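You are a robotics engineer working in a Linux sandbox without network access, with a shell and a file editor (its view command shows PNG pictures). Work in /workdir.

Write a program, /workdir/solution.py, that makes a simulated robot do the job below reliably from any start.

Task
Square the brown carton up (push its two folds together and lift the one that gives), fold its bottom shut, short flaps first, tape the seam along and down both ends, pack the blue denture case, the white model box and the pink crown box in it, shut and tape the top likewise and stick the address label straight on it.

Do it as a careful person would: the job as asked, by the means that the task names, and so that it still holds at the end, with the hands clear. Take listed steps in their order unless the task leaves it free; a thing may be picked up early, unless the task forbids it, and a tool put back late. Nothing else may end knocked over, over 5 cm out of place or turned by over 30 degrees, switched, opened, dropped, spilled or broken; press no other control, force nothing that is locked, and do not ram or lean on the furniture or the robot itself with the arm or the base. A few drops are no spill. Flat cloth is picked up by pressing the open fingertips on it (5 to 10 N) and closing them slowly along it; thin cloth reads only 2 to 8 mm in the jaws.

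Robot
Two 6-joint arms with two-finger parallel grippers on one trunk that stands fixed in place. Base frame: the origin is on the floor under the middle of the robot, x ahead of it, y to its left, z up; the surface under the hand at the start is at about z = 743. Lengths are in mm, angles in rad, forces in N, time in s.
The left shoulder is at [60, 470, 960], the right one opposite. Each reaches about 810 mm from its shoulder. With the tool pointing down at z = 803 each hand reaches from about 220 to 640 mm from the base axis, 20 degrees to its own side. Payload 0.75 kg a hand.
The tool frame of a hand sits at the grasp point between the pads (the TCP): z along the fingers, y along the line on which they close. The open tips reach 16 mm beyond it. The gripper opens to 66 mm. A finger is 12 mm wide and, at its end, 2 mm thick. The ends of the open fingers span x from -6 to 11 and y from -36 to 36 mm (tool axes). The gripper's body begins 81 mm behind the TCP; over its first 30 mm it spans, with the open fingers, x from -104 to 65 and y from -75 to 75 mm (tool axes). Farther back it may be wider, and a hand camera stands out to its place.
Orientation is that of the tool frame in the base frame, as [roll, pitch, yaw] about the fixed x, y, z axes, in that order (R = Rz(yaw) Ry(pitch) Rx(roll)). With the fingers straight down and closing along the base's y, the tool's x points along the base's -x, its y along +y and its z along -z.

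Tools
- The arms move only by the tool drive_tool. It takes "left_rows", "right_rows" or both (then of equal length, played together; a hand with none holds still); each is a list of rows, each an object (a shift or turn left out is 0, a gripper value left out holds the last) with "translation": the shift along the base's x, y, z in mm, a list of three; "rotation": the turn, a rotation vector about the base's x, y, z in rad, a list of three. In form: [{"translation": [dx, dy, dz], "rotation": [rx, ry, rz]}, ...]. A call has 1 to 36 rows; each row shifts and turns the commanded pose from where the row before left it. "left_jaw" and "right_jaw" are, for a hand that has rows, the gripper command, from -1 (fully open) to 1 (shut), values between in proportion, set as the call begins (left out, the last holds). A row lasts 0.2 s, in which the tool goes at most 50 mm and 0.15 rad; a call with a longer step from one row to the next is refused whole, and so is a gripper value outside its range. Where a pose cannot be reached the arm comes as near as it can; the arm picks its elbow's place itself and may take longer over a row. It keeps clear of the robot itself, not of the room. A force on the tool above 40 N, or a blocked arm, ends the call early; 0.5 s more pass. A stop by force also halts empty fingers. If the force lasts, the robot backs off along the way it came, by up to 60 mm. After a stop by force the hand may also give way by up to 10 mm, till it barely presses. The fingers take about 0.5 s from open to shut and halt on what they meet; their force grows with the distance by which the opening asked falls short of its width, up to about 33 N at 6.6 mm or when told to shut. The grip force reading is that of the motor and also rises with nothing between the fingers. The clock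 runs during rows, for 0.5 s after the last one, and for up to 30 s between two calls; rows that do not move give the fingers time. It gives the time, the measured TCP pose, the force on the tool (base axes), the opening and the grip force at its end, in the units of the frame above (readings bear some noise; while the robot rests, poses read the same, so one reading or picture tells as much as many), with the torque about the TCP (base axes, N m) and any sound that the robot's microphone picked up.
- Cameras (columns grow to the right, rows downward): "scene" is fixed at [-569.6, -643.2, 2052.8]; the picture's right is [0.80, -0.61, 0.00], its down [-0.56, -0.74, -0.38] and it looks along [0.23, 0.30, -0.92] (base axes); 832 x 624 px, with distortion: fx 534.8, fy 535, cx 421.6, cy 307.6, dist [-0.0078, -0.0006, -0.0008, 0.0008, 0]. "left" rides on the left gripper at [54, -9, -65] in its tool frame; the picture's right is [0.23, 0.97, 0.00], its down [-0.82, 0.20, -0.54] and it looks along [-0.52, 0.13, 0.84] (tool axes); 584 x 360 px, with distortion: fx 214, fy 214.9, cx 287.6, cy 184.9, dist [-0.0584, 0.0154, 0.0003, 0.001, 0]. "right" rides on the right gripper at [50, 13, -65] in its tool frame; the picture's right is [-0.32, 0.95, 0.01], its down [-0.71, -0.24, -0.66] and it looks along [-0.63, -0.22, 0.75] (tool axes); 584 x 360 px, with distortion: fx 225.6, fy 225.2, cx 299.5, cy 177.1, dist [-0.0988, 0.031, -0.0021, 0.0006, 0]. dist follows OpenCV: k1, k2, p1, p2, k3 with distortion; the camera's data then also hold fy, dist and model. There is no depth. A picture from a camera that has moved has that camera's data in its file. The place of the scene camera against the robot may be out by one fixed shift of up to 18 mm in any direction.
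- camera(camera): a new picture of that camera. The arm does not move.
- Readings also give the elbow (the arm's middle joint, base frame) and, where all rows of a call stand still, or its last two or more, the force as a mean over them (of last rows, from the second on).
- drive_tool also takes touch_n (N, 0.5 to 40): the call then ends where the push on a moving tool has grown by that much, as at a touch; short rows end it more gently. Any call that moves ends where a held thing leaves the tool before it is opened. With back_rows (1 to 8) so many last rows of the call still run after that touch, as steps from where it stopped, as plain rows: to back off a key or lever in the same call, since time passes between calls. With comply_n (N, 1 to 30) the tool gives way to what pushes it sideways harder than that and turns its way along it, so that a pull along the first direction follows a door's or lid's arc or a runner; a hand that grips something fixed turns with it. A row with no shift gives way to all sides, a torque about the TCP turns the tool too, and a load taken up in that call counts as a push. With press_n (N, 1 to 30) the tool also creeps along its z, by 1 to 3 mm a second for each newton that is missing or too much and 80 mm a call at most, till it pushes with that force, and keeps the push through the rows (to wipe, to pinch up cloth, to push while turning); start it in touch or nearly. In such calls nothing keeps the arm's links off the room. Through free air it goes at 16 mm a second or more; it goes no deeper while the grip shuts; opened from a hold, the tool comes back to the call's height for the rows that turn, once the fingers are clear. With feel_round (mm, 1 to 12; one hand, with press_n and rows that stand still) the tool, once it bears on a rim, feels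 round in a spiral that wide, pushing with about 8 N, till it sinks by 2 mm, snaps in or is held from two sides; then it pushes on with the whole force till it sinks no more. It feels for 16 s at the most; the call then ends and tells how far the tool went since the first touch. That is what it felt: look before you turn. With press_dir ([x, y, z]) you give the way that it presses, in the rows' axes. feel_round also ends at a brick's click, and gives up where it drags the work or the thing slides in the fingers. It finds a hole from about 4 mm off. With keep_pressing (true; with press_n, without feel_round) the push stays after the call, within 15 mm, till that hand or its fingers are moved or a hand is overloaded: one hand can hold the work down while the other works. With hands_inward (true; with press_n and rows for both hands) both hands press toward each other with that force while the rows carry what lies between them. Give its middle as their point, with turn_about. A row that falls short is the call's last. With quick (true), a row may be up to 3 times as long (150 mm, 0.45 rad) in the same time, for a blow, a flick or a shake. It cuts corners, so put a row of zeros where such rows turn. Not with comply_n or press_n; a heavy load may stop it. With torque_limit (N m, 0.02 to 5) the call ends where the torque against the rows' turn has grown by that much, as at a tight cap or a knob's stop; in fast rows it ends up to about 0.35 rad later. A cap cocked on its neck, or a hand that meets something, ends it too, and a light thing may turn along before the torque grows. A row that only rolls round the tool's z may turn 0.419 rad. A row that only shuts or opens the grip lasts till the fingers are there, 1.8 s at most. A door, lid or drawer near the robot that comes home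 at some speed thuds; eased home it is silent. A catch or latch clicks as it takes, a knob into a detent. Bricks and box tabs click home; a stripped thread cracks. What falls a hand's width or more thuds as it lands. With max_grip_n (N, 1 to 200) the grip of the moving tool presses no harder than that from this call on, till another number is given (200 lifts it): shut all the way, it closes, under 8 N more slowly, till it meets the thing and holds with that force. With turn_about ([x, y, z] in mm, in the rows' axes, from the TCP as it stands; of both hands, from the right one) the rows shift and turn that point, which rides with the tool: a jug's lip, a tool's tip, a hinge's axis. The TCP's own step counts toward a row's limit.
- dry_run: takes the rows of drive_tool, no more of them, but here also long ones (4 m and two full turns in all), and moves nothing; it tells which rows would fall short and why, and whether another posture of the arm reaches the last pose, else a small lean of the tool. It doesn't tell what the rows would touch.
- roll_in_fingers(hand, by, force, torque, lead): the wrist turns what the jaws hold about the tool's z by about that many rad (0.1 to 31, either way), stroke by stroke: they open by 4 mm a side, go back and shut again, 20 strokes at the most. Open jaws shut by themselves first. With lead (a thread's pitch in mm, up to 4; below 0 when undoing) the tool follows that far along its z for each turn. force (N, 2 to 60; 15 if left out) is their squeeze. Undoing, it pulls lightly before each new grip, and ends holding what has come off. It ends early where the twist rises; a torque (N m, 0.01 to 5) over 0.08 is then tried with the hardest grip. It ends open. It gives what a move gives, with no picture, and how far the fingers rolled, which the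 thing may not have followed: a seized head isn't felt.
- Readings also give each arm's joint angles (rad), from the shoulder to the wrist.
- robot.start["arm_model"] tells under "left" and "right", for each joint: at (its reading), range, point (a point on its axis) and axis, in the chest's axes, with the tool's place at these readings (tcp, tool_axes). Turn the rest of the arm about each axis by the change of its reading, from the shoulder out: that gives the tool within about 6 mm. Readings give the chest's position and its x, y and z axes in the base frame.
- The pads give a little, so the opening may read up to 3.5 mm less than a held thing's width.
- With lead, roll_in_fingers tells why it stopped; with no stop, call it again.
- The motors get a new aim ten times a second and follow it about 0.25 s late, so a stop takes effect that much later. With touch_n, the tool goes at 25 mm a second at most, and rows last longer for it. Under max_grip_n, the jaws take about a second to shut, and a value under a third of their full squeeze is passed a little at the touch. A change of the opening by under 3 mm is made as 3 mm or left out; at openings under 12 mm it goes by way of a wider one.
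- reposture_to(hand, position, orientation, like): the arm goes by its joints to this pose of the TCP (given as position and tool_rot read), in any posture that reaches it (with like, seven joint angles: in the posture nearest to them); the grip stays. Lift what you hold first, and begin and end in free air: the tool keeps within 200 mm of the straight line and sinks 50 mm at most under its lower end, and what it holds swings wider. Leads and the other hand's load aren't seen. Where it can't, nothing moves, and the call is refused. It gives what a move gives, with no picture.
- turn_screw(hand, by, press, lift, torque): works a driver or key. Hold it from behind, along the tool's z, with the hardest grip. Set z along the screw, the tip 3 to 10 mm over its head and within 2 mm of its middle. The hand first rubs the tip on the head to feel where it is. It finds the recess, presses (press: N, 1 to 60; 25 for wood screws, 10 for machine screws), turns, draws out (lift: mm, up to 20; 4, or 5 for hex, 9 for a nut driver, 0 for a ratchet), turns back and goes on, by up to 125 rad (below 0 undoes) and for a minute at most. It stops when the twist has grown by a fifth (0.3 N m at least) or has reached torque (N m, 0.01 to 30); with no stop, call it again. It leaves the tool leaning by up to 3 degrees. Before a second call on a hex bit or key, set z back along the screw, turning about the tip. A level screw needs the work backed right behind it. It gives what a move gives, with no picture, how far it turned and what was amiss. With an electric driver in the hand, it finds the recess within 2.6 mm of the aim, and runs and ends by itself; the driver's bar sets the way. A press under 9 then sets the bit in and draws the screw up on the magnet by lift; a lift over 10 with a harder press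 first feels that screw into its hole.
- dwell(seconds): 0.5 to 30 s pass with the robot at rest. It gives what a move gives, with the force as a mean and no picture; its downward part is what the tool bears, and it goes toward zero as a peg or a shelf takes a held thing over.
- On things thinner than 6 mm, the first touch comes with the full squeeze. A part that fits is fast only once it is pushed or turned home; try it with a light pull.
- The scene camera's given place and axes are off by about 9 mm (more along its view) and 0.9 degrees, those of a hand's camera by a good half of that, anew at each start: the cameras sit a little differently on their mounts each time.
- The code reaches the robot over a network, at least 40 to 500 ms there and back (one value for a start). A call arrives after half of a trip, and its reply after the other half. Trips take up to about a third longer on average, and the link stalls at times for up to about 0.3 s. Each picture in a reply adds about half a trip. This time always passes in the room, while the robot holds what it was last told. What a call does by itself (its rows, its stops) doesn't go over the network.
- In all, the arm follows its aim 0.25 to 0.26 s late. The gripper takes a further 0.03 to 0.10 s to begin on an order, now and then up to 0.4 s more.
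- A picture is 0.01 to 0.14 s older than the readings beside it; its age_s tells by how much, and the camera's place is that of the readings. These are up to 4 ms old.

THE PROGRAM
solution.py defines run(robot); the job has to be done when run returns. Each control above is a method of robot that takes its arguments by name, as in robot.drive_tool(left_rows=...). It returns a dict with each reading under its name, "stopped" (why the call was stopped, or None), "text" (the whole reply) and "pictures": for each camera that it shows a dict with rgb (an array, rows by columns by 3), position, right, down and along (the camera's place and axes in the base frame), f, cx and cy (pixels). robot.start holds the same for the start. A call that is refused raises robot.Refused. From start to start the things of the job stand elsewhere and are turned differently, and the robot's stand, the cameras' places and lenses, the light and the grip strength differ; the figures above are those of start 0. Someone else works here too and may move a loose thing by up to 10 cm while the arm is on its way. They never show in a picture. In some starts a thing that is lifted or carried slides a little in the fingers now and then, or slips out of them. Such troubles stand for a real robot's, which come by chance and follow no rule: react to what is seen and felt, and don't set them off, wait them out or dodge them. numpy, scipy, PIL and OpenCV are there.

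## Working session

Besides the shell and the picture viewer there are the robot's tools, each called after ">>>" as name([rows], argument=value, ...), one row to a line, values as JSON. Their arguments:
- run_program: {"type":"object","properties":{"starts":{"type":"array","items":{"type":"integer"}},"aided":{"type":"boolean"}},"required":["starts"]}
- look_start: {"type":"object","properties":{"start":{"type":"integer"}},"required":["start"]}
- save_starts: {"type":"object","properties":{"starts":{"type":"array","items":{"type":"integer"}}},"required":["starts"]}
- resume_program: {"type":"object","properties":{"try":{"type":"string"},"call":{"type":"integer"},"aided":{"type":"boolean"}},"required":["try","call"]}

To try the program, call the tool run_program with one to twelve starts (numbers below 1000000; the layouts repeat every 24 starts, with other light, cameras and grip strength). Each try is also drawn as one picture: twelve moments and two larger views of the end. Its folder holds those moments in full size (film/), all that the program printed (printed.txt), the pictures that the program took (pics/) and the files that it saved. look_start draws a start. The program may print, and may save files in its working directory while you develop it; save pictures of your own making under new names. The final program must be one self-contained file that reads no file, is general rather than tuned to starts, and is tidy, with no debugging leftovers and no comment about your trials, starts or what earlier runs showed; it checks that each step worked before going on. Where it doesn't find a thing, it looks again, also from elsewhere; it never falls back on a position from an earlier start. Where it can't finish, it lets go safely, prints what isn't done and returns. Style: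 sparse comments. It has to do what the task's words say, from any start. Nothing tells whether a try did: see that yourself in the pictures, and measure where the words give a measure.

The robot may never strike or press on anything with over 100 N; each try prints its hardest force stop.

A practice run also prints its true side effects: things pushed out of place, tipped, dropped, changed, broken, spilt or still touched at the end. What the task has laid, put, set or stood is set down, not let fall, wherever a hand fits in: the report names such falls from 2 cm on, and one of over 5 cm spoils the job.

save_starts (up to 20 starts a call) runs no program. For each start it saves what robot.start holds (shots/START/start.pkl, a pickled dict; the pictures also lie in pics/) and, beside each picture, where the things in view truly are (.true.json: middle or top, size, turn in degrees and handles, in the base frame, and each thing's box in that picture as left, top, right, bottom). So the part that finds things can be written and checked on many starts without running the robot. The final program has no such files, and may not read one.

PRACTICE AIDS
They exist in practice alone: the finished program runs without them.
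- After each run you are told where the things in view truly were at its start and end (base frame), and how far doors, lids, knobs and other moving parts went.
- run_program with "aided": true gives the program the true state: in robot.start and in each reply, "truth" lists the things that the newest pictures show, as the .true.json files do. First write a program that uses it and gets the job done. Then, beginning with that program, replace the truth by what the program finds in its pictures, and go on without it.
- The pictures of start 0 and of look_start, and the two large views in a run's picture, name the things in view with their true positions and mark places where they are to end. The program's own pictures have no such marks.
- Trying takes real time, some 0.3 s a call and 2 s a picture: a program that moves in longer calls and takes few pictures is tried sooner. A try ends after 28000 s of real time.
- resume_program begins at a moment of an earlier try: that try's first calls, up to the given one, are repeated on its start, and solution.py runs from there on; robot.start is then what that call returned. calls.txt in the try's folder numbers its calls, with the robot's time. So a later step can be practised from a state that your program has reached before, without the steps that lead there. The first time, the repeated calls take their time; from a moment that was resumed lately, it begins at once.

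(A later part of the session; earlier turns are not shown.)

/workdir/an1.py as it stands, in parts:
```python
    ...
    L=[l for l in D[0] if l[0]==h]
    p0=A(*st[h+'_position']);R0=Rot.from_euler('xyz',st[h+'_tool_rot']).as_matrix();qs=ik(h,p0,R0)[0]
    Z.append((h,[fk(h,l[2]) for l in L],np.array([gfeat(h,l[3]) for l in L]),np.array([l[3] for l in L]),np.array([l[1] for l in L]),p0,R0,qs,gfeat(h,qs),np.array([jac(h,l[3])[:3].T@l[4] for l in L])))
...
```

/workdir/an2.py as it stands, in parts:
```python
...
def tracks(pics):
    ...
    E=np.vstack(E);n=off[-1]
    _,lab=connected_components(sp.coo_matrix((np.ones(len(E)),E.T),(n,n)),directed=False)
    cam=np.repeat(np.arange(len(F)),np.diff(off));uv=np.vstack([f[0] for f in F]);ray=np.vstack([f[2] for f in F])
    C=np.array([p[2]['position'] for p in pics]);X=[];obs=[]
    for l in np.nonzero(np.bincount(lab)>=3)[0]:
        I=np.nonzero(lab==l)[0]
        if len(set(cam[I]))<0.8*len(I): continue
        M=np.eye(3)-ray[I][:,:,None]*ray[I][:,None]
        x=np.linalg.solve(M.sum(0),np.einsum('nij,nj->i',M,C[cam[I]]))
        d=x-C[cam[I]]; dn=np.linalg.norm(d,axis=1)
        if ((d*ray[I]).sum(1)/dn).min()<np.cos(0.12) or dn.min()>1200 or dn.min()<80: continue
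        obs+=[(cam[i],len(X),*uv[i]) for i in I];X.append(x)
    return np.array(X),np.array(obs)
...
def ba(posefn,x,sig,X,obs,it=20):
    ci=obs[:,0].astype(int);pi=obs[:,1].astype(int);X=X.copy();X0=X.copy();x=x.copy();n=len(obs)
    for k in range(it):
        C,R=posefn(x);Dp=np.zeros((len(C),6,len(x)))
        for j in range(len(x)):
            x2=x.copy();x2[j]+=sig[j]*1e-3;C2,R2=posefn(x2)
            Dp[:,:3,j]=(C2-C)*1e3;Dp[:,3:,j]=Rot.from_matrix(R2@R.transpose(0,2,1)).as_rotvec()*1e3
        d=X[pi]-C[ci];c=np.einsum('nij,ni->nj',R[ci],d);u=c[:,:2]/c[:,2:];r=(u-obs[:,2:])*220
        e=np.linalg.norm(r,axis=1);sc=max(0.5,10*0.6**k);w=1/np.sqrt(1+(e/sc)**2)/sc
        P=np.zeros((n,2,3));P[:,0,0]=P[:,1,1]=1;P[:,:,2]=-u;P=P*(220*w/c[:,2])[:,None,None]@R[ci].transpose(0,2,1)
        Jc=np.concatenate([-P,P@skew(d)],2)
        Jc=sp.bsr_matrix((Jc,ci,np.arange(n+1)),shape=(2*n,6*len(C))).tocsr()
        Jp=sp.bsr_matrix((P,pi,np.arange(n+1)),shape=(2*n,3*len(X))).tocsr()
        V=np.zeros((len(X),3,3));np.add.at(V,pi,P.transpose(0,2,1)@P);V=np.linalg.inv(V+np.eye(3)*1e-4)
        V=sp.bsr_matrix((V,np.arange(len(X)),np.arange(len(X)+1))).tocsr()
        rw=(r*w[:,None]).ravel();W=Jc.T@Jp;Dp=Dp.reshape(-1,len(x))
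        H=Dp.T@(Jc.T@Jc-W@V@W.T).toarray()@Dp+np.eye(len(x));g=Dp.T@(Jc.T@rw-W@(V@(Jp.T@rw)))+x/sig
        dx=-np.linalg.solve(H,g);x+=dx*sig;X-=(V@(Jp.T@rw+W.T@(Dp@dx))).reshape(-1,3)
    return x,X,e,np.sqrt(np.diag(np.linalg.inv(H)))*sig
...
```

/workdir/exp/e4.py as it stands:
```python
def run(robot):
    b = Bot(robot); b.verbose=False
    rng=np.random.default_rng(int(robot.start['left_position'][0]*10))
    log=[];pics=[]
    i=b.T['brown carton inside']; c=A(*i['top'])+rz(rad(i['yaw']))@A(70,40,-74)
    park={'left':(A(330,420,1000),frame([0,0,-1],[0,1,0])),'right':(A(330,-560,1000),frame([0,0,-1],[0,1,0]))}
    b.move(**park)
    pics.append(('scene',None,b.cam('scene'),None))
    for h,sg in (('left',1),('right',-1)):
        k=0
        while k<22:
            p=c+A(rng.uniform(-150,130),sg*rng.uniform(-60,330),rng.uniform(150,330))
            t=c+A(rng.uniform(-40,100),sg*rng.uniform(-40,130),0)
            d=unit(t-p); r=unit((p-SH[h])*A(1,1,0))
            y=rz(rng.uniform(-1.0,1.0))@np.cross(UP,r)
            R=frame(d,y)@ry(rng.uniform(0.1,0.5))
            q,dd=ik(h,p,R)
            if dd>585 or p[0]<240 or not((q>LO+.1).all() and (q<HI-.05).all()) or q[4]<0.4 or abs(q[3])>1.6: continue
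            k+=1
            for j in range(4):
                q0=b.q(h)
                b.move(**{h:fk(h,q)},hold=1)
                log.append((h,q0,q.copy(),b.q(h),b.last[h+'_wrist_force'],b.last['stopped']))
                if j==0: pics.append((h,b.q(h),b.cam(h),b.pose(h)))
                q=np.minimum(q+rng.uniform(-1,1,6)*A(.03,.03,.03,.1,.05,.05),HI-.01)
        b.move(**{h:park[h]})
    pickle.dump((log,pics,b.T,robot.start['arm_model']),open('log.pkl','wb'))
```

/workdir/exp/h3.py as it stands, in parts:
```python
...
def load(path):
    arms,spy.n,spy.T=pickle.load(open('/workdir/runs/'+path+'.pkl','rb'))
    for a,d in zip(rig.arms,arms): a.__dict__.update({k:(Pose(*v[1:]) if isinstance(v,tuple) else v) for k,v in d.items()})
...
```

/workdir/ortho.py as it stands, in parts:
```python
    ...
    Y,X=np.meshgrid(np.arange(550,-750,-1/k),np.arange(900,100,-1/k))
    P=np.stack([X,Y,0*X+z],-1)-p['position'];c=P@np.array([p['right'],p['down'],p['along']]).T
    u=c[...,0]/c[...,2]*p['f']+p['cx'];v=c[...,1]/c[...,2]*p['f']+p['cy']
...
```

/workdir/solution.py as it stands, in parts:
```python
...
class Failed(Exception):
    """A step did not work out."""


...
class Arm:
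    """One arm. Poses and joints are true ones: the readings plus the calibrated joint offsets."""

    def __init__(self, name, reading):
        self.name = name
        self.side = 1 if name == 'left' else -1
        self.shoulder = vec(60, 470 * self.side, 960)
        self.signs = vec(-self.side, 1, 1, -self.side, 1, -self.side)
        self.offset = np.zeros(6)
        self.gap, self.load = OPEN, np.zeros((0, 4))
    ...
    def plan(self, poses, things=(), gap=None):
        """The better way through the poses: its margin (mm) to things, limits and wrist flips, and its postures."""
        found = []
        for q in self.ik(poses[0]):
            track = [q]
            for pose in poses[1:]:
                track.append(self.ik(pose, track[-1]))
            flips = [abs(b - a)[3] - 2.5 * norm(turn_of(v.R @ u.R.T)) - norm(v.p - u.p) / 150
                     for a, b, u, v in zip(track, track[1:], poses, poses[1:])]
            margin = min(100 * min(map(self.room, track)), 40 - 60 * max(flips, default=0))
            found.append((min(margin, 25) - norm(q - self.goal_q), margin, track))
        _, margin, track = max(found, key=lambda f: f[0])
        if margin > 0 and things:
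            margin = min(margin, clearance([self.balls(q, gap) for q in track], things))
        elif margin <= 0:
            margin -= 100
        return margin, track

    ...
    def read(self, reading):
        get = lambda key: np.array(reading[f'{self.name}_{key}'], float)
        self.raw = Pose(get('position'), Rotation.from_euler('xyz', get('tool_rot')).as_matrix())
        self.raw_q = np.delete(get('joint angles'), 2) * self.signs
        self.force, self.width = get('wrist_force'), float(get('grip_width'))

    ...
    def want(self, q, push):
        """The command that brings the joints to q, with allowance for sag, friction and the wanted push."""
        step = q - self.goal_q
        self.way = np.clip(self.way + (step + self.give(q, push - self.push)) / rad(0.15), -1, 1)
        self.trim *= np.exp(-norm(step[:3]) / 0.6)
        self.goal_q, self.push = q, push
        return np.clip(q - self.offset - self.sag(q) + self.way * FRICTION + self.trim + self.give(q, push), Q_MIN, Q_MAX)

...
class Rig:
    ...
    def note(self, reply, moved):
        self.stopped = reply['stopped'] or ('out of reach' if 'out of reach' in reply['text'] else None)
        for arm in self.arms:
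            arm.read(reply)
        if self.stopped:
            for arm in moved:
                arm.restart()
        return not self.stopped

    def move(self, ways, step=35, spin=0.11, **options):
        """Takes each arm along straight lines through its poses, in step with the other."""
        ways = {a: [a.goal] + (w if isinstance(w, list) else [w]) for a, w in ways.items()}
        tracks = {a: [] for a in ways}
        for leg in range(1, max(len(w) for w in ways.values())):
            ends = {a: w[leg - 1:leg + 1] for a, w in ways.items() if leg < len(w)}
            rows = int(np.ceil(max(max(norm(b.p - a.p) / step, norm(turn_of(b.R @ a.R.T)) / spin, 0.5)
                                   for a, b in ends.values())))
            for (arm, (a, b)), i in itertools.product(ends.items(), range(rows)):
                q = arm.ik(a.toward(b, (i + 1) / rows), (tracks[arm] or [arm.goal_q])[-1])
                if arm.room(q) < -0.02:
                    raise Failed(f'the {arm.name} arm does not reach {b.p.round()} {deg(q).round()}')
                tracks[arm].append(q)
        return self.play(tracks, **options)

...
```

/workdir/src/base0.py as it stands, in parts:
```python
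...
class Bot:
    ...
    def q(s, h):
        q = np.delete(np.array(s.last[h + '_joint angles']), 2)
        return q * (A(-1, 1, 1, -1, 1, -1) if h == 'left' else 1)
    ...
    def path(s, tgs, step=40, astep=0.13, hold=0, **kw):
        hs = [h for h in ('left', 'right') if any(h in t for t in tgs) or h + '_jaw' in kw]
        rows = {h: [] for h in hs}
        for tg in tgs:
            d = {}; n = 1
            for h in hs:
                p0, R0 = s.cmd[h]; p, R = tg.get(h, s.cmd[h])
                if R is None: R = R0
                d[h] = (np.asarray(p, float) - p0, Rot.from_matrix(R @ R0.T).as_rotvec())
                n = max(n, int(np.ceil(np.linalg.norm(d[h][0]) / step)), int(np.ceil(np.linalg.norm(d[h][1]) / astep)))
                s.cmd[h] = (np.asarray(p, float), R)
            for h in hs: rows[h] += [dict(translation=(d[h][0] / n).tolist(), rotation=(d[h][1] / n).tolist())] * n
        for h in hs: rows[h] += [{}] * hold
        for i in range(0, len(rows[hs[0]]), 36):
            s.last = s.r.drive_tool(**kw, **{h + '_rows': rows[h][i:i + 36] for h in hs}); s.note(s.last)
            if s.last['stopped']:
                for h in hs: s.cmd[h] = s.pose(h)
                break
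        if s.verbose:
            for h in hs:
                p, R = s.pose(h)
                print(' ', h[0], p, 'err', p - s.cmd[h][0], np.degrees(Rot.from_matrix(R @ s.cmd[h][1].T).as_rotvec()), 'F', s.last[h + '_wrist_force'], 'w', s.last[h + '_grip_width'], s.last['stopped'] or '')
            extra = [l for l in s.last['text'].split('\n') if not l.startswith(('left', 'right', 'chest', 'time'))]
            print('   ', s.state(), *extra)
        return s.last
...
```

View /workdir/v/a.png

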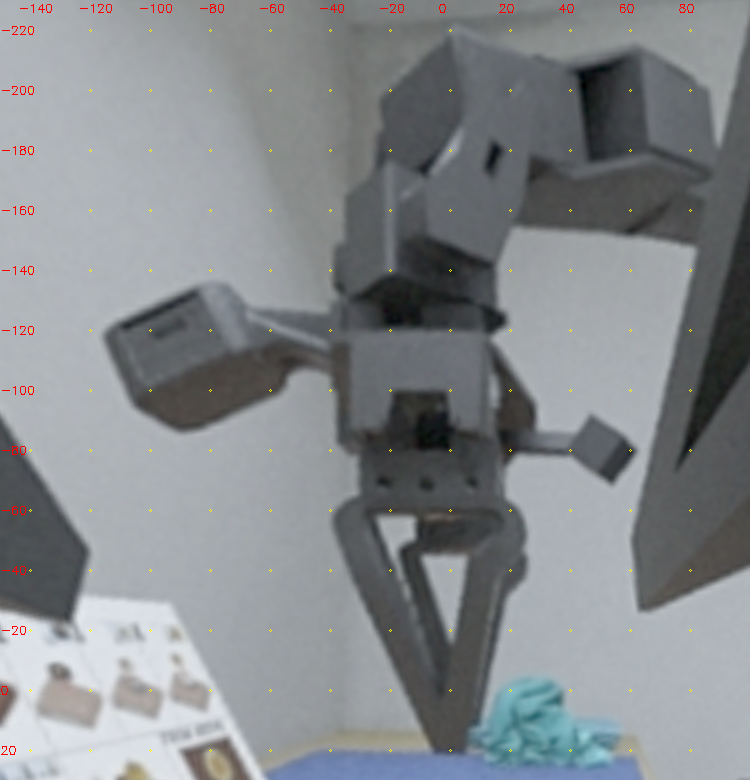

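```bash
cd /workdir
mkdir -p old && cp src/*.py old/ && cat > src/a_geom.py <<'E'
"""Sets up a flat carton, tapes its bottom, packs three things, tapes its top and labels it."""
import itertools

import cv2
import numpy as np
from scipy import ndimage, sparse
from scipy.sparse.csgraph import connected_components, shortest_path
from scipy.spatial import ConvexHull
from scipy.spatial.distance import cdist
from scipy.spatial.transform import Rotation

rad, deg, norm = np.radians, np.degrees, np.linalg.norm


class Failed(Exception):
    """A step did not work out."""


# ---------------------------------------------------------------- geometry

def vec(*v):
    return np.array(v, float)


EX, EY, UP = np.eye(3)
NONE = np.zeros(3)
CORNERS = vec(*itertools.product((-1, 1), repeat=3))


def unit(v):
    v = np.asarray(v, float)
    return v / np.maximum(norm(v, axis=-1, keepdims=True), 1e-12)


def sind(a):
    return np.sin(rad(a))


def cosd(a):
    return np.cos(rad(a))


def wrap(a, period=2 * np.pi):
    return (a + period / 2) % period - period / 2


def rx(degrees):
    c, s = cosd(degrees), sind(degrees)
    return np.array([[1, 0, 0], [0, c, -s], [0, s, c]])


def ry(degrees):
    c, s = cosd(degrees), sind(degrees)
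    return np.array([[c, 0, s], [0, 1, 0], [-s, 0, c]])


def rz(degrees):
    c, s = cosd(degrees), sind(degrees)
    return np.array([[c, -s, 0], [s, c, 0], [0, 0, 1]])


def turn(v):
    return cv2.Rodrigues(np.asarray(v, float))[0]


def turn_of(R):
    return Rotation.from_matrix(R).as_rotvec()


def heading(v):
    return deg(np.arctan2(v[1], v[0]))


class Pose:
    def __init__(self, p=NONE, R=None):
        self.p = np.array(p, float)
        self.R = np.eye(3) if R is None else R

    def __matmul__(self, other):
        if isinstance(other, Pose):
            return Pose(self.p + self.R @ other.p, self.R @ other.R)
        if isinstance(other, Block):
            return Block(self @ other.pose, other.size)
        return np.asarray(other, float) @ self.R.T + self.p

    def inv(self):
        return Pose(-self.R.T @ self.p, self.R.T)

    def shifted(self, d):
        return Pose(self.p + d, self.R)

    def raised(self, d):
        return self.shifted(UP * d)

    def ahead(self, d):
        return self.shifted(self.R[:, 2] * d)

    def toward(self, other, t):
        return Pose(self.p + t * (other.p - self.p), turn(t * turn_of(other.R @ self.R.T)) @ self.R)

    def angle_to(self, other):
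        return np.arccos(np.clip(((self.R * other.R).sum() - 1) / 2, -1, 1))

    def steps_to(self, other, step, spin):
        return int(max(norm(other.p - self.p) / step, self.angle_to(other) / spin)) + 1

    @property
    def yaw(self):
        return heading(self.R[:, 0])


class Block:
    def __init__(self, pose, size):
        self.pose, self.size = pose, np.array(size, float)

    @property
    def corners(self):
        return self.pose @ (CORNERS * self.size / 2)

    def distance(self, points):
        d = abs((points - self.pose.p) @ self.pose.R) - self.size / 2
        return norm(np.maximum(d, 0), axis=-1) + np.minimum(d.max(-1), 0)


def span(low, high):
    return Block(Pose((vec(*low) + high) / 2), vec(*high) - low)


def clearance(balls, things):
    """The least gap between each set of balls (rows of x, y, z, radius) and blocks or other balls."""
    balls = np.asarray(balls)
    flat = balls.reshape(-1, 4)
    gaps = [t.distance(flat[:, :3]) if isinstance(t, Block) else (cdist(flat[:, :3], t[:, :3]) - t[:, 3]).min(1, initial=999)
            for t in things]
    return (np.min(gaps, axis=0) - flat[:, 3]).reshape(balls.shape[:-1]).min(-1)


def carried(pose, balls):
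    return np.column_stack([pose @ balls[:, :3], balls[:, 3]])


def filled(poses, step=60, spin=0.35):
    """The poses with further ones between them."""
    out = poses[:1]
    for a, b in zip(poses, poses[1:]):
        n = a.steps_to(b, step, spin)
        out += [a.toward(b, i / n) for i in range(1, n)] + [b]
    return out


def pointing(tilt, bearing=0, roll=0):
    """A tool that points down, tilted toward a bearing, with its camera on the lower side unless rolled."""
    return rz(bearing) @ ry(180 - tilt) @ rz(roll)


def tip_at(point, R, across=2.5):
    return Pose(np.asarray(point, float) - R @ vec(across, 0, 16), R)


E
cat > src/b_arm.py <<'E'
# ---------------------------------------------------------------- arms

UPPER, FORE, HAND, KINK = 305.85, 300.0, 199.7, 0.196
Q_MIN = vec(-3.05, -1.81, 0.25, -3.05, -1.83, -3.05)
Q_MAX = vec(3.05, 1.22, 3.0, 3.05, 2.19, 3.05)
FRICTION = rad([0.2, 0.65, 0.48, 0.15, 0.12, 0.3])
STIFFNESS = vec(55, 265, 227, 100, 150, 15) * 1000
OPEN = 66.0
CAMERA = vec(52, 0, -65)
FINGER = vec((2, 2, 11, 5), (1, 4, 0, 8), (-1, 7, -15, 12), (-12, 11, -35, 13), (6, 11, -35, 13), (-20, 13, -55, 14),
             (8, 13, -55, 14))
PALM = vec(*[(-7, y, -86, 21) for y in range(-56, 57, 28)], (0, 0, -115, 26), (0, 0, -148, 42), (0, 0, -200, 33),
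           (52, 0, -78, 18), (-88, 0, -113, 28), (-50, 0, -118, 14))
NO_LOAD = np.zeros((0, 4))


class Arm:
    """One arm. Poses and joints are true ones: the readings plus the calibrated joint offsets."""

    def __init__(self, name, reading):
        self.name = name
        self.side = 1 if name == 'left' else -1
        self.shoulder = vec(60, 470 * self.side, 960)
        self.signs = vec(-self.side, 1, 1, -self.side, 1, -self.side)
        self.offset, self.eye = np.zeros(6), Pose()
        self.gap, self.load, self.weight = OPEN, NO_LOAD, 0
        self.read(reading)
        self.restart()
        self.aim = self.fk(self.q - self.sag(self.q))

    def chain(self, q):
        a = deg(q)
        base = rz(a[0])
        elbow = self.shoulder + base @ vec(np.sin(q[1] + KINK), 0, np.cos(q[1] + KINK)) * UPPER
        fore = base @ ry(a[1] + a[2]) @ rz(a[3])
        wrist = elbow + fore[:, 2] * FORE
        R = fore @ ry(a[4]) @ rz(a[5])
        points = np.array([self.shoulder, self.shoulder, elbow, wrist, wrist, wrist])
        hinges = np.array([UP, base[:, 1], base[:, 1], fore[:, 2], fore[:, 1], R[:, 2]])
        return Pose(wrist + R[:, 2] * HAND, R), points, hinges

    def fk(self, q):
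        return self.chain(q)[0]

    def ik(self, pose, near=None):
        w = pose.p - pose.R[:, 2] * HAND - self.shoulder
        c = (w @ w - UPPER ** 2 - FORE ** 2) / (2 * UPPER * FORE)
        bend = np.arccos(min(max(c, -1), 1)) - max(c - 1, 0)
        lean = np.arctan2(np.hypot(w[0], w[1]), w[2]) - np.arctan2(FORE * np.sin(bend), UPPER + FORE * np.cos(bend))
        waist = np.arctan2(w[1], w[0])
        M = (rz(deg(waist)) @ ry(deg(lean + bend))).T @ pose.R
        both = [vec(waist, lean - KINK, bend + KINK, np.arctan2(s * M[1, 2], s * M[0, 2]),
                    s * np.arccos(min(max(M[2, 2], -1), 1)), np.arctan2(s * M[2, 1], -s * M[2, 0])) for s in (1, -1)]
        if near is None:
            return both
        return min((near + wrap(q - near) for q in both), key=lambda q: norm(q - near))

    def room(self, q):
        """The least distance of a joint from its limit, or of the hand from the forearm."""
        folded = max(1.85 - abs(q[4]), np.cos(q[5]) * np.sign(q[4]) + 0.5)
        return min((q - self.offset - Q_MIN).min(), (Q_MAX - q + self.offset).min(), folded)

    def balls(self, q, gap=None):
        pose, points, _ = self.chain(q)
        finger = FINGER + vec(0, (max(self.gap, self.width) if gap is None else gap) / 2, 0, 0)
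        upper = points[1] + np.arange(4)[:, None] / 4 * (points[2] - points[1])
        fore = points[2] + np.arange(8)[:, None] / 7 * (points[3] - points[2])
        return np.vstack([carried(pose, np.vstack([finger, finger * vec(1, -1, 1, 1), PALM, self.load])),
                          np.column_stack([np.vstack([upper, fore]), np.full(12, 33)])])

    def plan(self, poses, things=(), gap=None):
        """The better way through the poses: its margin (mm) to things, limits and wrist flips, and its postures."""
        poses = filled(poses)
        allowed = [2.5 * a.angle_to(b) + norm(b.p - a.p) / 150 for a, b in zip(poses, poses[1:])]
        found = []
        for q in self.ik(poses[0]):
            track = [q]
            for pose in poses[1:]:
                track.append(self.ik(pose, track[-1]))
            flip = (abs(np.diff(track, axis=0))[:, 3] - allowed).max(initial=0)
            margin = min(100 * min(map(self.room, track)), 40 - 60 * flip)
            found.append((min(margin, 25) - norm(q - self.goal_q), margin, track))
        _, margin, track = max(found, key=lambda f: f[0])
        if margin <= 0:
            return margin - 100, track
        if things:
            margin = min(margin, clearance([self.balls(q, gap) for q in track], things).min())
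        return margin, track

    def sag(self, q):
        pose, points, hinges = self.chain(q)
        hand = pose.R[:, 2] - 0.12 * pose.R[:, 0]
        fore = hand + hinges[3]
        levers = np.array([hand, fore + 2.4 * unit(points[2] - points[1]), fore, hand, hand, hand])
        return rad(vec(0, 0.42, 0.42, 0.47, 0.2, 0.6)) * (np.cross(UP, levers) * hinges).sum(1)

    def give(self, q, force):
        pose, points, hinges = self.chain(q)
        return np.cross(hinges, pose.p - points) @ force / STIFFNESS

    def softness(self, way):
        return (self.fk(self.goal_q + self.give(self.goal_q, way)).p - self.goal.p) @ way

    def read(self, reading):
        get = lambda key: np.array(reading[f'{self.name}_{key}'], float)
        self.raw = Pose(get('position'), Rotation.from_euler('xyz', get('tool_rot')).as_matrix())
        self.raw_q = np.delete(get('joint angles'), 2) * self.signs
        self.force, self.width = get('wrist_force'), float(get('grip_width'))

    @property
    def q(self):
        return self.raw_q + self.offset

    @property
    def pose(self):
        return self.fk(self.q) @ self.fk(self.raw_q).inv() @ self.raw

    @property
    def goal(self):
        return self.fk(self.goal_q)

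    @property
    def lag(self):
        return self.goal.p - self.pose.p

    def restart(self):
        self.aim, self.goal_q = self.raw, self.q
        self.way, self.trim, self.push = np.zeros(6), np.zeros(6), NONE

    def want(self, q, push):
        """The command that brings the joints to q, with allowance for sag, friction and the wanted push."""
        step = q - self.goal_q
        self.way = np.clip(self.way + (step + self.give(q, push - self.push)) / rad(0.15), -1, 1)
        self.trim *= np.exp(-norm(step[:3]) / 0.6)
        self.goal_q, self.push = q, push
        extra = self.way * FRICTION + self.trim + self.give(q, push + UP * self.weight) - self.sag(q)
        return np.clip(q - self.offset + extra, Q_MIN - 0.02, Q_MAX + 0.02)

    def row(self, q, push):
        aim = self.fk(self.want(q, push))
        shift, spin = aim.p - self.aim.p, turn_of(aim.R @ self.aim.R.T)
        part = min(1, 49.5 / max(norm(shift), 1e-9), 0.148 / max(norm(spin), 1e-9))
        self.aim = self.aim.toward(aim, part)
        return {'translation': (shift * part).tolist(), 'rotation': (spin * part).tolist()}

    def correct(self):
        miss = self.goal_q - self.q
        far = abs(miss) > rad(vec(0.07, 0.07, 0.1, 0.15, 0.15, 0.4))
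        way = np.where(far, np.sign(miss), self.way)
        self.trim += np.where(far, np.clip(miss, -0.05, 0.05), 0) - 0.15 * (way - self.way) * FRICTION
        self.way = way


def between(a, b, fine=1.0):
    """Postures from a (left out) to b, a row apart."""
    d = abs(b - a)
    rows = int(fine * max(d @ vec(600, 600, 450, 150, 200, 0) / 55, d.sum() / 0.2, d.max() / 0.12)) + 1
    return list(np.linspace(a, b, rows + 1)[1:])


class Rig:
    """Moves the two arms and keeps them clear of the known things."""

    def __init__(self, robot):
        self.robot = robot
        self.left, self.right = self.arms = [Arm(name, robot.start) for name in ('left', 'right')]
        self.stopped, self.heard = None, ''
        self.things = {'stand': [span((-200, -600, 0), (155, 600, 833))]}

    def other(self, arm):
        return self.right if arm is self.left else self.left

    def around(self, *but):
        return [thing for name, things in self.things.items() if name not in but for thing in things]

    def play(self, tracks, pushes=None, gaps=None, hold=0, **options):
        """Runs the arms along lists of postures. Tells whether they got through."""
        pushes, gaps = pushes or {}, gaps or {}
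        arms = [a for a in self.arms if a in tracks or a in gaps or a in pushes]
        rows = max([len(t) for t in tracks.values()] + [1]) + hold
        for arm, gap in gaps.items():
            arm.gap = gap
            options[arm.name + '_jaw'] = float(np.clip(1 - 2 * gap / OPEN, -1, 1))
        before = {a: a.push for a in arms}
        for first in range(0, rows, 36):
            for arm in arms:
                track = tracks.get(arm) or [arm.goal_q]
                change = pushes.get(arm, before[arm]) - before[arm]
                options[arm.name + '_rows'] = [
                    arm.row(track[min(i, len(track) - 1)], before[arm] + change * min(1, (i + 1) / min(3, rows)))
                    for i in range(first, min(first + 36, rows))]
            if not self.note(self.robot.drive_tool(**options), arms):
                return False
        return True

    def note(self, reply, moved):
        self.stopped = reply['stopped'] or ('out of reach' if 'out of reach' in reply['text'] else None)
        self.heard += ''.join(line for line in reply['text'].splitlines() if line.startswith('heard'))
        for arm in self.arms:
            arm.read(reply)
        if self.stopped:
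            for arm in moved:
                arm.restart()
        return not self.stopped

    def move(self, ways, step=35, spin=0.11, **options):
        """Takes each arm along straight lines through its poses, in step with the other."""
        ways = {a: [a.goal] + (w if isinstance(w, list) else [w]) for a, w in ways.items()}
        tracks = {a: [] for a in ways}
        for leg in range(1, max(len(w) for w in ways.values())):
            ends = {a: w[leg - 1:leg + 1] for a, w in ways.items() if leg < len(w)}
            rows = max(a.steps_to(b, step, spin) for a, b in ends.values())
            for (arm, (a, b)), i in itertools.product(ends.items(), range(rows)):
                last = (tracks[arm] or [arm.goal_q])[-1]
                q = arm.ik(a.toward(b, (i + 1) / rows), last)
                if arm.room(q) < min(-0.04, arm.room(last)):
                    raise Failed(f'the {arm.name} arm does not reach {b.p.round()}')
                tracks[arm].append(q)
        return self.play(tracks, **options)

    def route(self, arm, goal):
        """A chain of postures to the goal that stays clear of the things and of the other arm."""
        things = self.around() + [self.other(arm).balls(self.other(arm).q)]
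        ends = [arm.goal_q, goal]
        at_ends = clearance([arm.balls(q) for q in ends], things)

        def free(qs):
            need = np.minimum((at_ends - 3 + 40 * cdist(qs, ends)).min(1), 18)
            return (clearance([arm.balls(q) for q in qs], things) > need).all() and min(map(arm.room, qs)) > -0.1

        if free(between(*ends, 2)):
            return ends
        random = np.random.default_rng(0)
        nodes = [arm.ik(arm.fk(q).ahead(-back).raised(up), q)
                 for q in ends for back, up in ((0, 70), (0, 160), (70, 0), (70, 90))]
        nodes += [q - vec(0, up, 0, 0, 0, 0) for q in ends + [sum(ends) / 2] for up in (0.15, 0.4)]
        for spread in (0, 0.25, 0.6):
            nodes += [q + spread * (random.normal(size=6) - vec(0, 1, 0, 0, 0, 0)) for q in np.linspace(*ends, 25) if spread]
            usable = ends + [q for q in nodes if free([q])]
            cost, sound = cdist(usable, usable, w=vec(4, 4, 3, 1, 1, 0.5)) + 0.2, set()
            while (before := shortest_path(cost, indices=0, return_predecessors=True)[1])[1] >= 0:
                chain = [1]
                while chain[0]:
                    chain.insert(0, before[chain[0]])
                for i, j in zip(chain, chain[1:]):
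                    if (i, j) not in sound and not free(between(usable[i], usable[j], 2)):
                        cost[i, j] = cost[j, i] = np.inf
                        break
                    sound.add((i, j))
                else:
                    return [usable[i] for i in chain]
        raise Failed(f'no free way for the {arm.name} arm')

    def hop(self, arm, q, splits=3):
        """Takes the arm by its joints through postures with a straight wrist."""
        start = arm.goal_q
        want = arm.want(q, NONE)
        aim = arm.fk(want)
        try:
            reply = self.robot.reposture_to(hand=arm.name, position=aim.p.tolist(),
                                            orientation=Rotation.from_matrix(aim.R).as_euler('xyz').tolist(),
                                            like=np.insert(want * arm.signs, 2, 0).tolist())
        except self.robot.Refused:
            arm.goal_q = start
            if not splits:
                return self.play({arm: between(start, q)})
            return self.hop(arm, (start + q) / 2, splits - 1) and self.hop(arm, q, splits - 1)
        arm.aim = aim
        return self.note(reply, [arm])

    def go(self, arm, goal, gap=None):
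        """Takes an arm through free air to a posture."""
        gaps = {} if gap in (None, arm.gap) else {arm: gap}
        arm.gap = gaps.get(arm, arm.gap)
        for _ in range(3):
            chain = self.route(arm, goal)
            track = chain[:1] + [q for a, b in zip(chain, chain[1:]) for q in between(a, b)]
            for straight, group in itertools.groupby(zip(track, track[1:]), lambda s: min(abs(s[0][4]), abs(s[1][4])) < 0.2):
                part = [b for _, b in group]
                if straight:
                    stops = [q for q in part[:-1] if any(np.allclose(q, c) for c in chain)] + part[-1:]
                    through = (not gaps or self.jaws(gaps)) and all(self.hop(arm, q) for q in stops)
                else:
                    through = self.play({arm: part}, pushes={arm: NONE}, gaps=gaps, hold=3 * (bool(gaps) and len(part) < 4))
                gaps = {}
                if not through:
                    break
            if norm(arm.pose.p - arm.fk(goal).p) < 25 and abs(arm.q - goal).max() < 0.8 and not self.stopped:
                return
        raise Failed(f'the {arm.name} arm was held up on its way')

    def reach(self, ways, gap=None):
        """Takes each arm to the first of its poses, in a posture that suits the others."""
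        plans = {arm: arm.plan(poses) for arm, poses in ways.items()}
        for arm, (_, track) in plans.items():
            if min(map(arm.room, track)) < -0.03:
                raise Failed(f'the work is out of reach of the {arm.name} arm')
        for arm, (_, track) in plans.items():
            self.go(arm, track[0], gap)

    def settle(self, *arms, within=1.2, tries=3):
        for _ in range(tries):
            off = [a for a in arms if norm(a.lag) > within or a.pose.angle_to(a.goal) > 0.01 * within]
            if not off:
                break
            for arm in off:
                arm.correct()
            self.play({a: [a.goal_q] for a in off})

    def jaws(self, gaps, hold=3, **options):
        return self.play({}, gaps=gaps, hold=hold, **options)

    def press(self, pushes, hold=2):
        return self.play({}, pushes=pushes, hold=hold)


E
cat > src/c_view.py <<'E'
# ---------------------------------------------------------------- cameras

class View:
    """An undistorted picture from a hand's camera, with the parts that the robot covers masked."""

    def __init__(self, rig, arm, picture):
        self.arm, self.q = arm, arm.raw_q
        R = Rotation.from_matrix(np.column_stack([picture[k] for k in ('right', 'down', 'along')])).as_matrix()
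        self.mount = arm.fk(self.q).inv() @ Pose(picture['position'], R)
        self.focus, self.centre = vec(picture['f'], picture.get('fy', picture['f'])), vec(picture['cx'], picture['cy'])
        K = np.vstack([np.column_stack([np.diag(self.focus), self.centre]), UP])
        rgb = np.asarray(picture['rgb'], np.uint8)
        self.size = rgb.shape[1::-1]
        grid = cv2.initUndistortRectifyMap(K, vec(*picture.get('dist', np.zeros(5))), None, K, self.size, cv2.CV_32FC2)[0]
        self.rgb = cv2.remap(rgb, grid, None, cv2.INTER_CUBIC, borderMode=cv2.BORDER_REPLICATE)
        self.place()
        self.clear = np.zeros(rgb.shape[:2], np.uint8)
        self.clear[3:-3, 3:-3] = 1
        tip, root = (vec(*itertools.product(*ranges)) for ranges in (((-8, 13), (-2, 5), (18,)), ((-38, 25), (-2, 27), (-50,))))
        for side in (-1, 1):
            finger = (np.linspace(tip, root, 12).reshape(-1, 3) + EY * arm.width / 2) * vec(1, side, 1)
            pixels, depth = self.project(arm.pose @ finger)
            cv2.fillConvexPoly(self.clear, cv2.convexHull(pixels[depth > 8].astype(np.int32)), 0)
        balls = rig.other(arm).balls(rig.other(arm).q)
        balls = np.delete(balls, np.arange(len(rig.other(arm).load)) + 2 * len(FINGER) + len(PALM), 0)
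        for pixel, depth, radius in zip(*self.project(balls[:, :3]), balls[:, 3]):
            if depth > radius + 20:
                cv2.circle(self.clear, tuple(map(int, pixel)), int(1.25 * radius * self.focus[0] / depth), 0, -1)

    def place(self):
        self.pose = self.arm.fk(self.q + self.arm.offset) @ self.mount @ self.arm.eye

    def project(self, points):
        c = (points - self.pose.p) @ self.pose.R
        return c[..., :2] / np.maximum(c[..., 2:], 1e-2) * self.focus + self.centre, c[..., 2]


def tie_points(views):
    """Points that three or more views share, and rows of view, point and normalised picture position."""
    sift, found = cv2.SIFT_create(900, contrastThreshold=0.012, enable_precise_upscale=True), []
    for view in views:
        keys, marks = sift.detectAndCompute(cv2.cvtColor(view.rgb, cv2.COLOR_RGB2GRAY), cv2.erode(view.clear, np.ones((9, 9))))
        marks = np.zeros((0, 128)) if marks is None else np.sqrt(marks / marks.sum(1, keepdims=True))
        uv = (np.reshape([k.pt for k in keys], (-1, 2)) - view.centre) / view.focus
        found.append((uv, marks, unit(np.column_stack([uv, np.ones(len(uv))])) @ view.pose.R.T))
    uv, marks, rays = zip(*found)
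    first, links = np.cumsum([0] + [len(u) for u in uv]), [np.zeros((0, 2), int)]
    for i, j in itertools.combinations([i for i in range(len(views)) if len(uv[i]) > 15], 2):
        normals = unit(np.cross(rays[i], views[i].pose.p - views[j].pose.p))
        alike = marks[i] @ marks[j].T * (abs(normals @ rays[j].T) < 0.15)
        mate = alike.argmax(1)
        second, best = np.sqrt(np.maximum(2 - 2 * np.partition(alike, -2)[:, -2:], 0)).T
        own = np.flatnonzero((best < 0.78 * second) & (best < 0.5) & (alike.argmax(0)[mate] == np.arange(len(mate))))
        if len(own) >= 14:
            agree = cv2.findEssentialMat(uv[i][own], uv[j][mate[own]], np.eye(3), cv2.RANSAC, 0.999, 1 / 220)[1]
            if agree is not None and agree.sum() >= 13:
                links.append(np.column_stack([own + first[i], mate[own] + first[j]])[agree.ravel() > 0])
    links, uv, rays = np.vstack(links), np.vstack(uv), np.vstack(rays)
    group = connected_components(sparse.coo_matrix((np.ones(len(links)), links.T), (len(uv),) * 2), directed=False)[1]
    camera = np.repeat(np.arange(len(views)), np.diff(first))
    origins = np.array([v.pose.p for v in views])[camera]
    points, seen = [], []
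    for label in np.flatnonzero(np.bincount(group) >= 3):
        own = np.flatnonzero(group == label)
        across = np.eye(3) - rays[own, :, None] * rays[own, None]
        point = np.linalg.lstsq(across.sum(0), np.einsum('nij,nj->i', across, origins[own]), rcond=None)[0]
        sight = point - origins[own]
        if len(set(camera[own])) >= 0.8 * len(own) and (unit(sight) * rays[own]).sum(1).min() > np.cos(0.14) \
                and 100 < norm(sight, axis=1).min() < 1000:
            seen += [(camera[i], len(points), *uv[i]) for i in own]
            points.append(point)
    return np.reshape(points, (-1, 3)), np.reshape(seen, (-1, 4))


def calibrate(arms, views):
    """Finds the joint offsets and the cameras' seats by bundle adjustment. Returns the points that fit well."""
    points, seen = tie_points(views)
    if len(points) < 40:
        raise Failed('the pictures share too little to calibrate the arms')
    camera, point = seen[:, :2].T.astype(int)
    spread = np.concatenate([rad([0.7, 0.4, 0.4, 1.8, 1.3, 2.4]), [3] * 3, rad([0.3] * 3)])

    def cameras(x):
        for arm, v in zip(arms, x.reshape(2, -1) * spread):
            arm.offset, arm.eye = v[:6], Pose(v[6:9], turn(v[9:]))
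        for view in views:
            view.place()
        return np.array([v.pose.p for v in views]), np.array([v.pose.R for v in views])

    def blocks(values, columns, count):
        shape = (values.shape[1] * len(values), values.shape[2] * count)
        return sparse.bsr_matrix((values, columns, np.arange(len(values) + 1)), shape=shape).tocsr()

    before, x = [a.offset for a in arms], np.zeros(24)
    for k in range(18):
        moved = [cameras(x + d) for d in np.eye(24) * 1e-3]
        C, R = cameras(x)
        D = np.array([np.hstack([c - C, turn_of(r @ R.transpose(0, 2, 1))]).ravel() for c, r in moved]).T * 1e3
        sight = points[point] - C[camera]
        local = np.einsum('nij,ni->nj', R[camera], sight)
        uv = local[:, :2] / local[:, 2:]
        miss = (uv - seen[:, 2:]) * 220
        weight = 1 / np.hypot(max(0.5, 12 * 0.65 ** k), norm(miss, axis=1))
        P = np.concatenate([np.tile(np.eye(2), (len(uv), 1, 1)), -uv[:, :, None]], 2)
        P = P * (220 * weight / local[:, 2])[:, None, None] @ R[camera].transpose(0, 2, 1)
        Jc = blocks(np.concatenate([-P, np.cross(P, sight[:, None])], 2), camera, len(views))
        Jp = blocks(P, point, len(points))
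        V = np.tile(np.eye(3) * 1e-4, (len(points), 1, 1))
        np.add.at(V, point, P.transpose(0, 2, 1) @ P)
        doubt = np.linalg.inv(V)
        V, W, r = blocks(doubt, np.arange(len(points)), len(points)), Jc.T @ Jp, (miss * weight[:, None]).ravel()
        H = D.T @ (Jc.T @ Jc - W @ V @ W.T).toarray() @ D + np.eye(24)
        step = -np.linalg.solve(H, D.T @ (Jc.T @ r - W @ (V @ (Jp.T @ r))) + x)
        x += step
        points -= (V @ (Jp.T @ r + W.T @ (D @ step))).reshape(-1, 3)
    cameras(x)
    for arm, offset in zip(arms, before):
        arm.goal_q = arm.goal_q + arm.offset - offset
    return points[(np.bincount(point, norm(miss, axis=1) < 1) >= 3) & (np.trace(doubt, axis1=1, axis2=2) < 60)]


def looking(target, bearing, slope, distance, roll=0):
    """A tool pose whose camera sees the target past the fingers."""
    R = pointing(90 - slope, bearing, roll)
    return Pose(target - R[:, 2] * distance, R @ ry(18)) @ Pose(-CAMERA)


E
cat > src/z_dev.py <<'E'
import pickle, time, os, sys, traceback
np.set_printoptions(precision=1, suppress=True, linewidth=170)
class Spy:
    def __init__(s, robot, n=0, T=None):
        s.r = robot; s.start = robot.start; s.Refused = robot.Refused; s.n = n; s.T = T or {}; s.now = {}; s.t0 = time.time()
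        s.note(robot.start); s.last = robot.start; s.file = open('log.txt', 'w')
    def note(s, o):
        if o.get('truth') is not None:
            s.now = {t['name']: t for t in o['truth']}; s.T.update(s.now)
    def log(s, *a): print('#%d' % s.n, *a, file=s.file, flush=True)
    def __getattr__(s, name):
        if name.startswith('__'): raise AttributeError(name)
        def f(**kw):
            s.n += 1
            try: o = getattr(s.r, name)(**kw)
            except s.Refused as e:
                s.log('REFUSED', name, e); raise
            s.note(o)
            if name in ('drive_tool', 'reposture_to'):
                s.last = o
                extra = [l for l in o['text'].split('\n') if l and not l.startswith(('left_', 'right_', 'left joints', 'right joints', 'chest', 'time', 'stops so far'))]
                if extra: s.log('  ', ' | '.join(extra)[:200])
            return o
        return f
    def state(s):
        out = []
        for n, t in s.now.items():
            if 'carton' in n and 'leaflet' not in n and 'inside' not in n and t.get('size', [0])[0] < 250:
                n = ''.join('k' if w == 'back' else w[0] for w in n.split()[2:] if w != 'flap') or 'C'
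                if n in ('kw', 'rw') or abs(t.get('now', 9)) < 2: continue
                out.append('%s=%d' % (n, t['now']) if 'now' in t else '%s=%s y%d t%d' % (n, [int(v) for v in t['centre']], t['yaw'], t['tilt']))
        return ' '.join(sorted(out))
E
python3 - <<'E'
import pickle,numpy as np
P=np.array([[*pickle.load(open(f'/workdir/shots/{s}/start.pkl','rb'))[k+'_position']] for s in range(40) for k in('left','right')]).reshape(40,6)
print(P.min(0),P.max(0))
E
grep -n -i "refus" runs/061_start3/calls.txt | head -3; sed -n 222,228p runs/061_start3/calls.txt
```

```text
[ 275.3    6.3  967.5  263.3 -412.4  969.3] [ 448.   658.9 1066.8  456.9  -20.9 1081.9]
222 354.6 s reposture_to
223 356.0 s drive_tool
224 356.2 s camera
225 358.7 s reposture_to
226 359.7 s reposture_to
227 360.7 s reposture_to
228 361.6 s reposture_to
```

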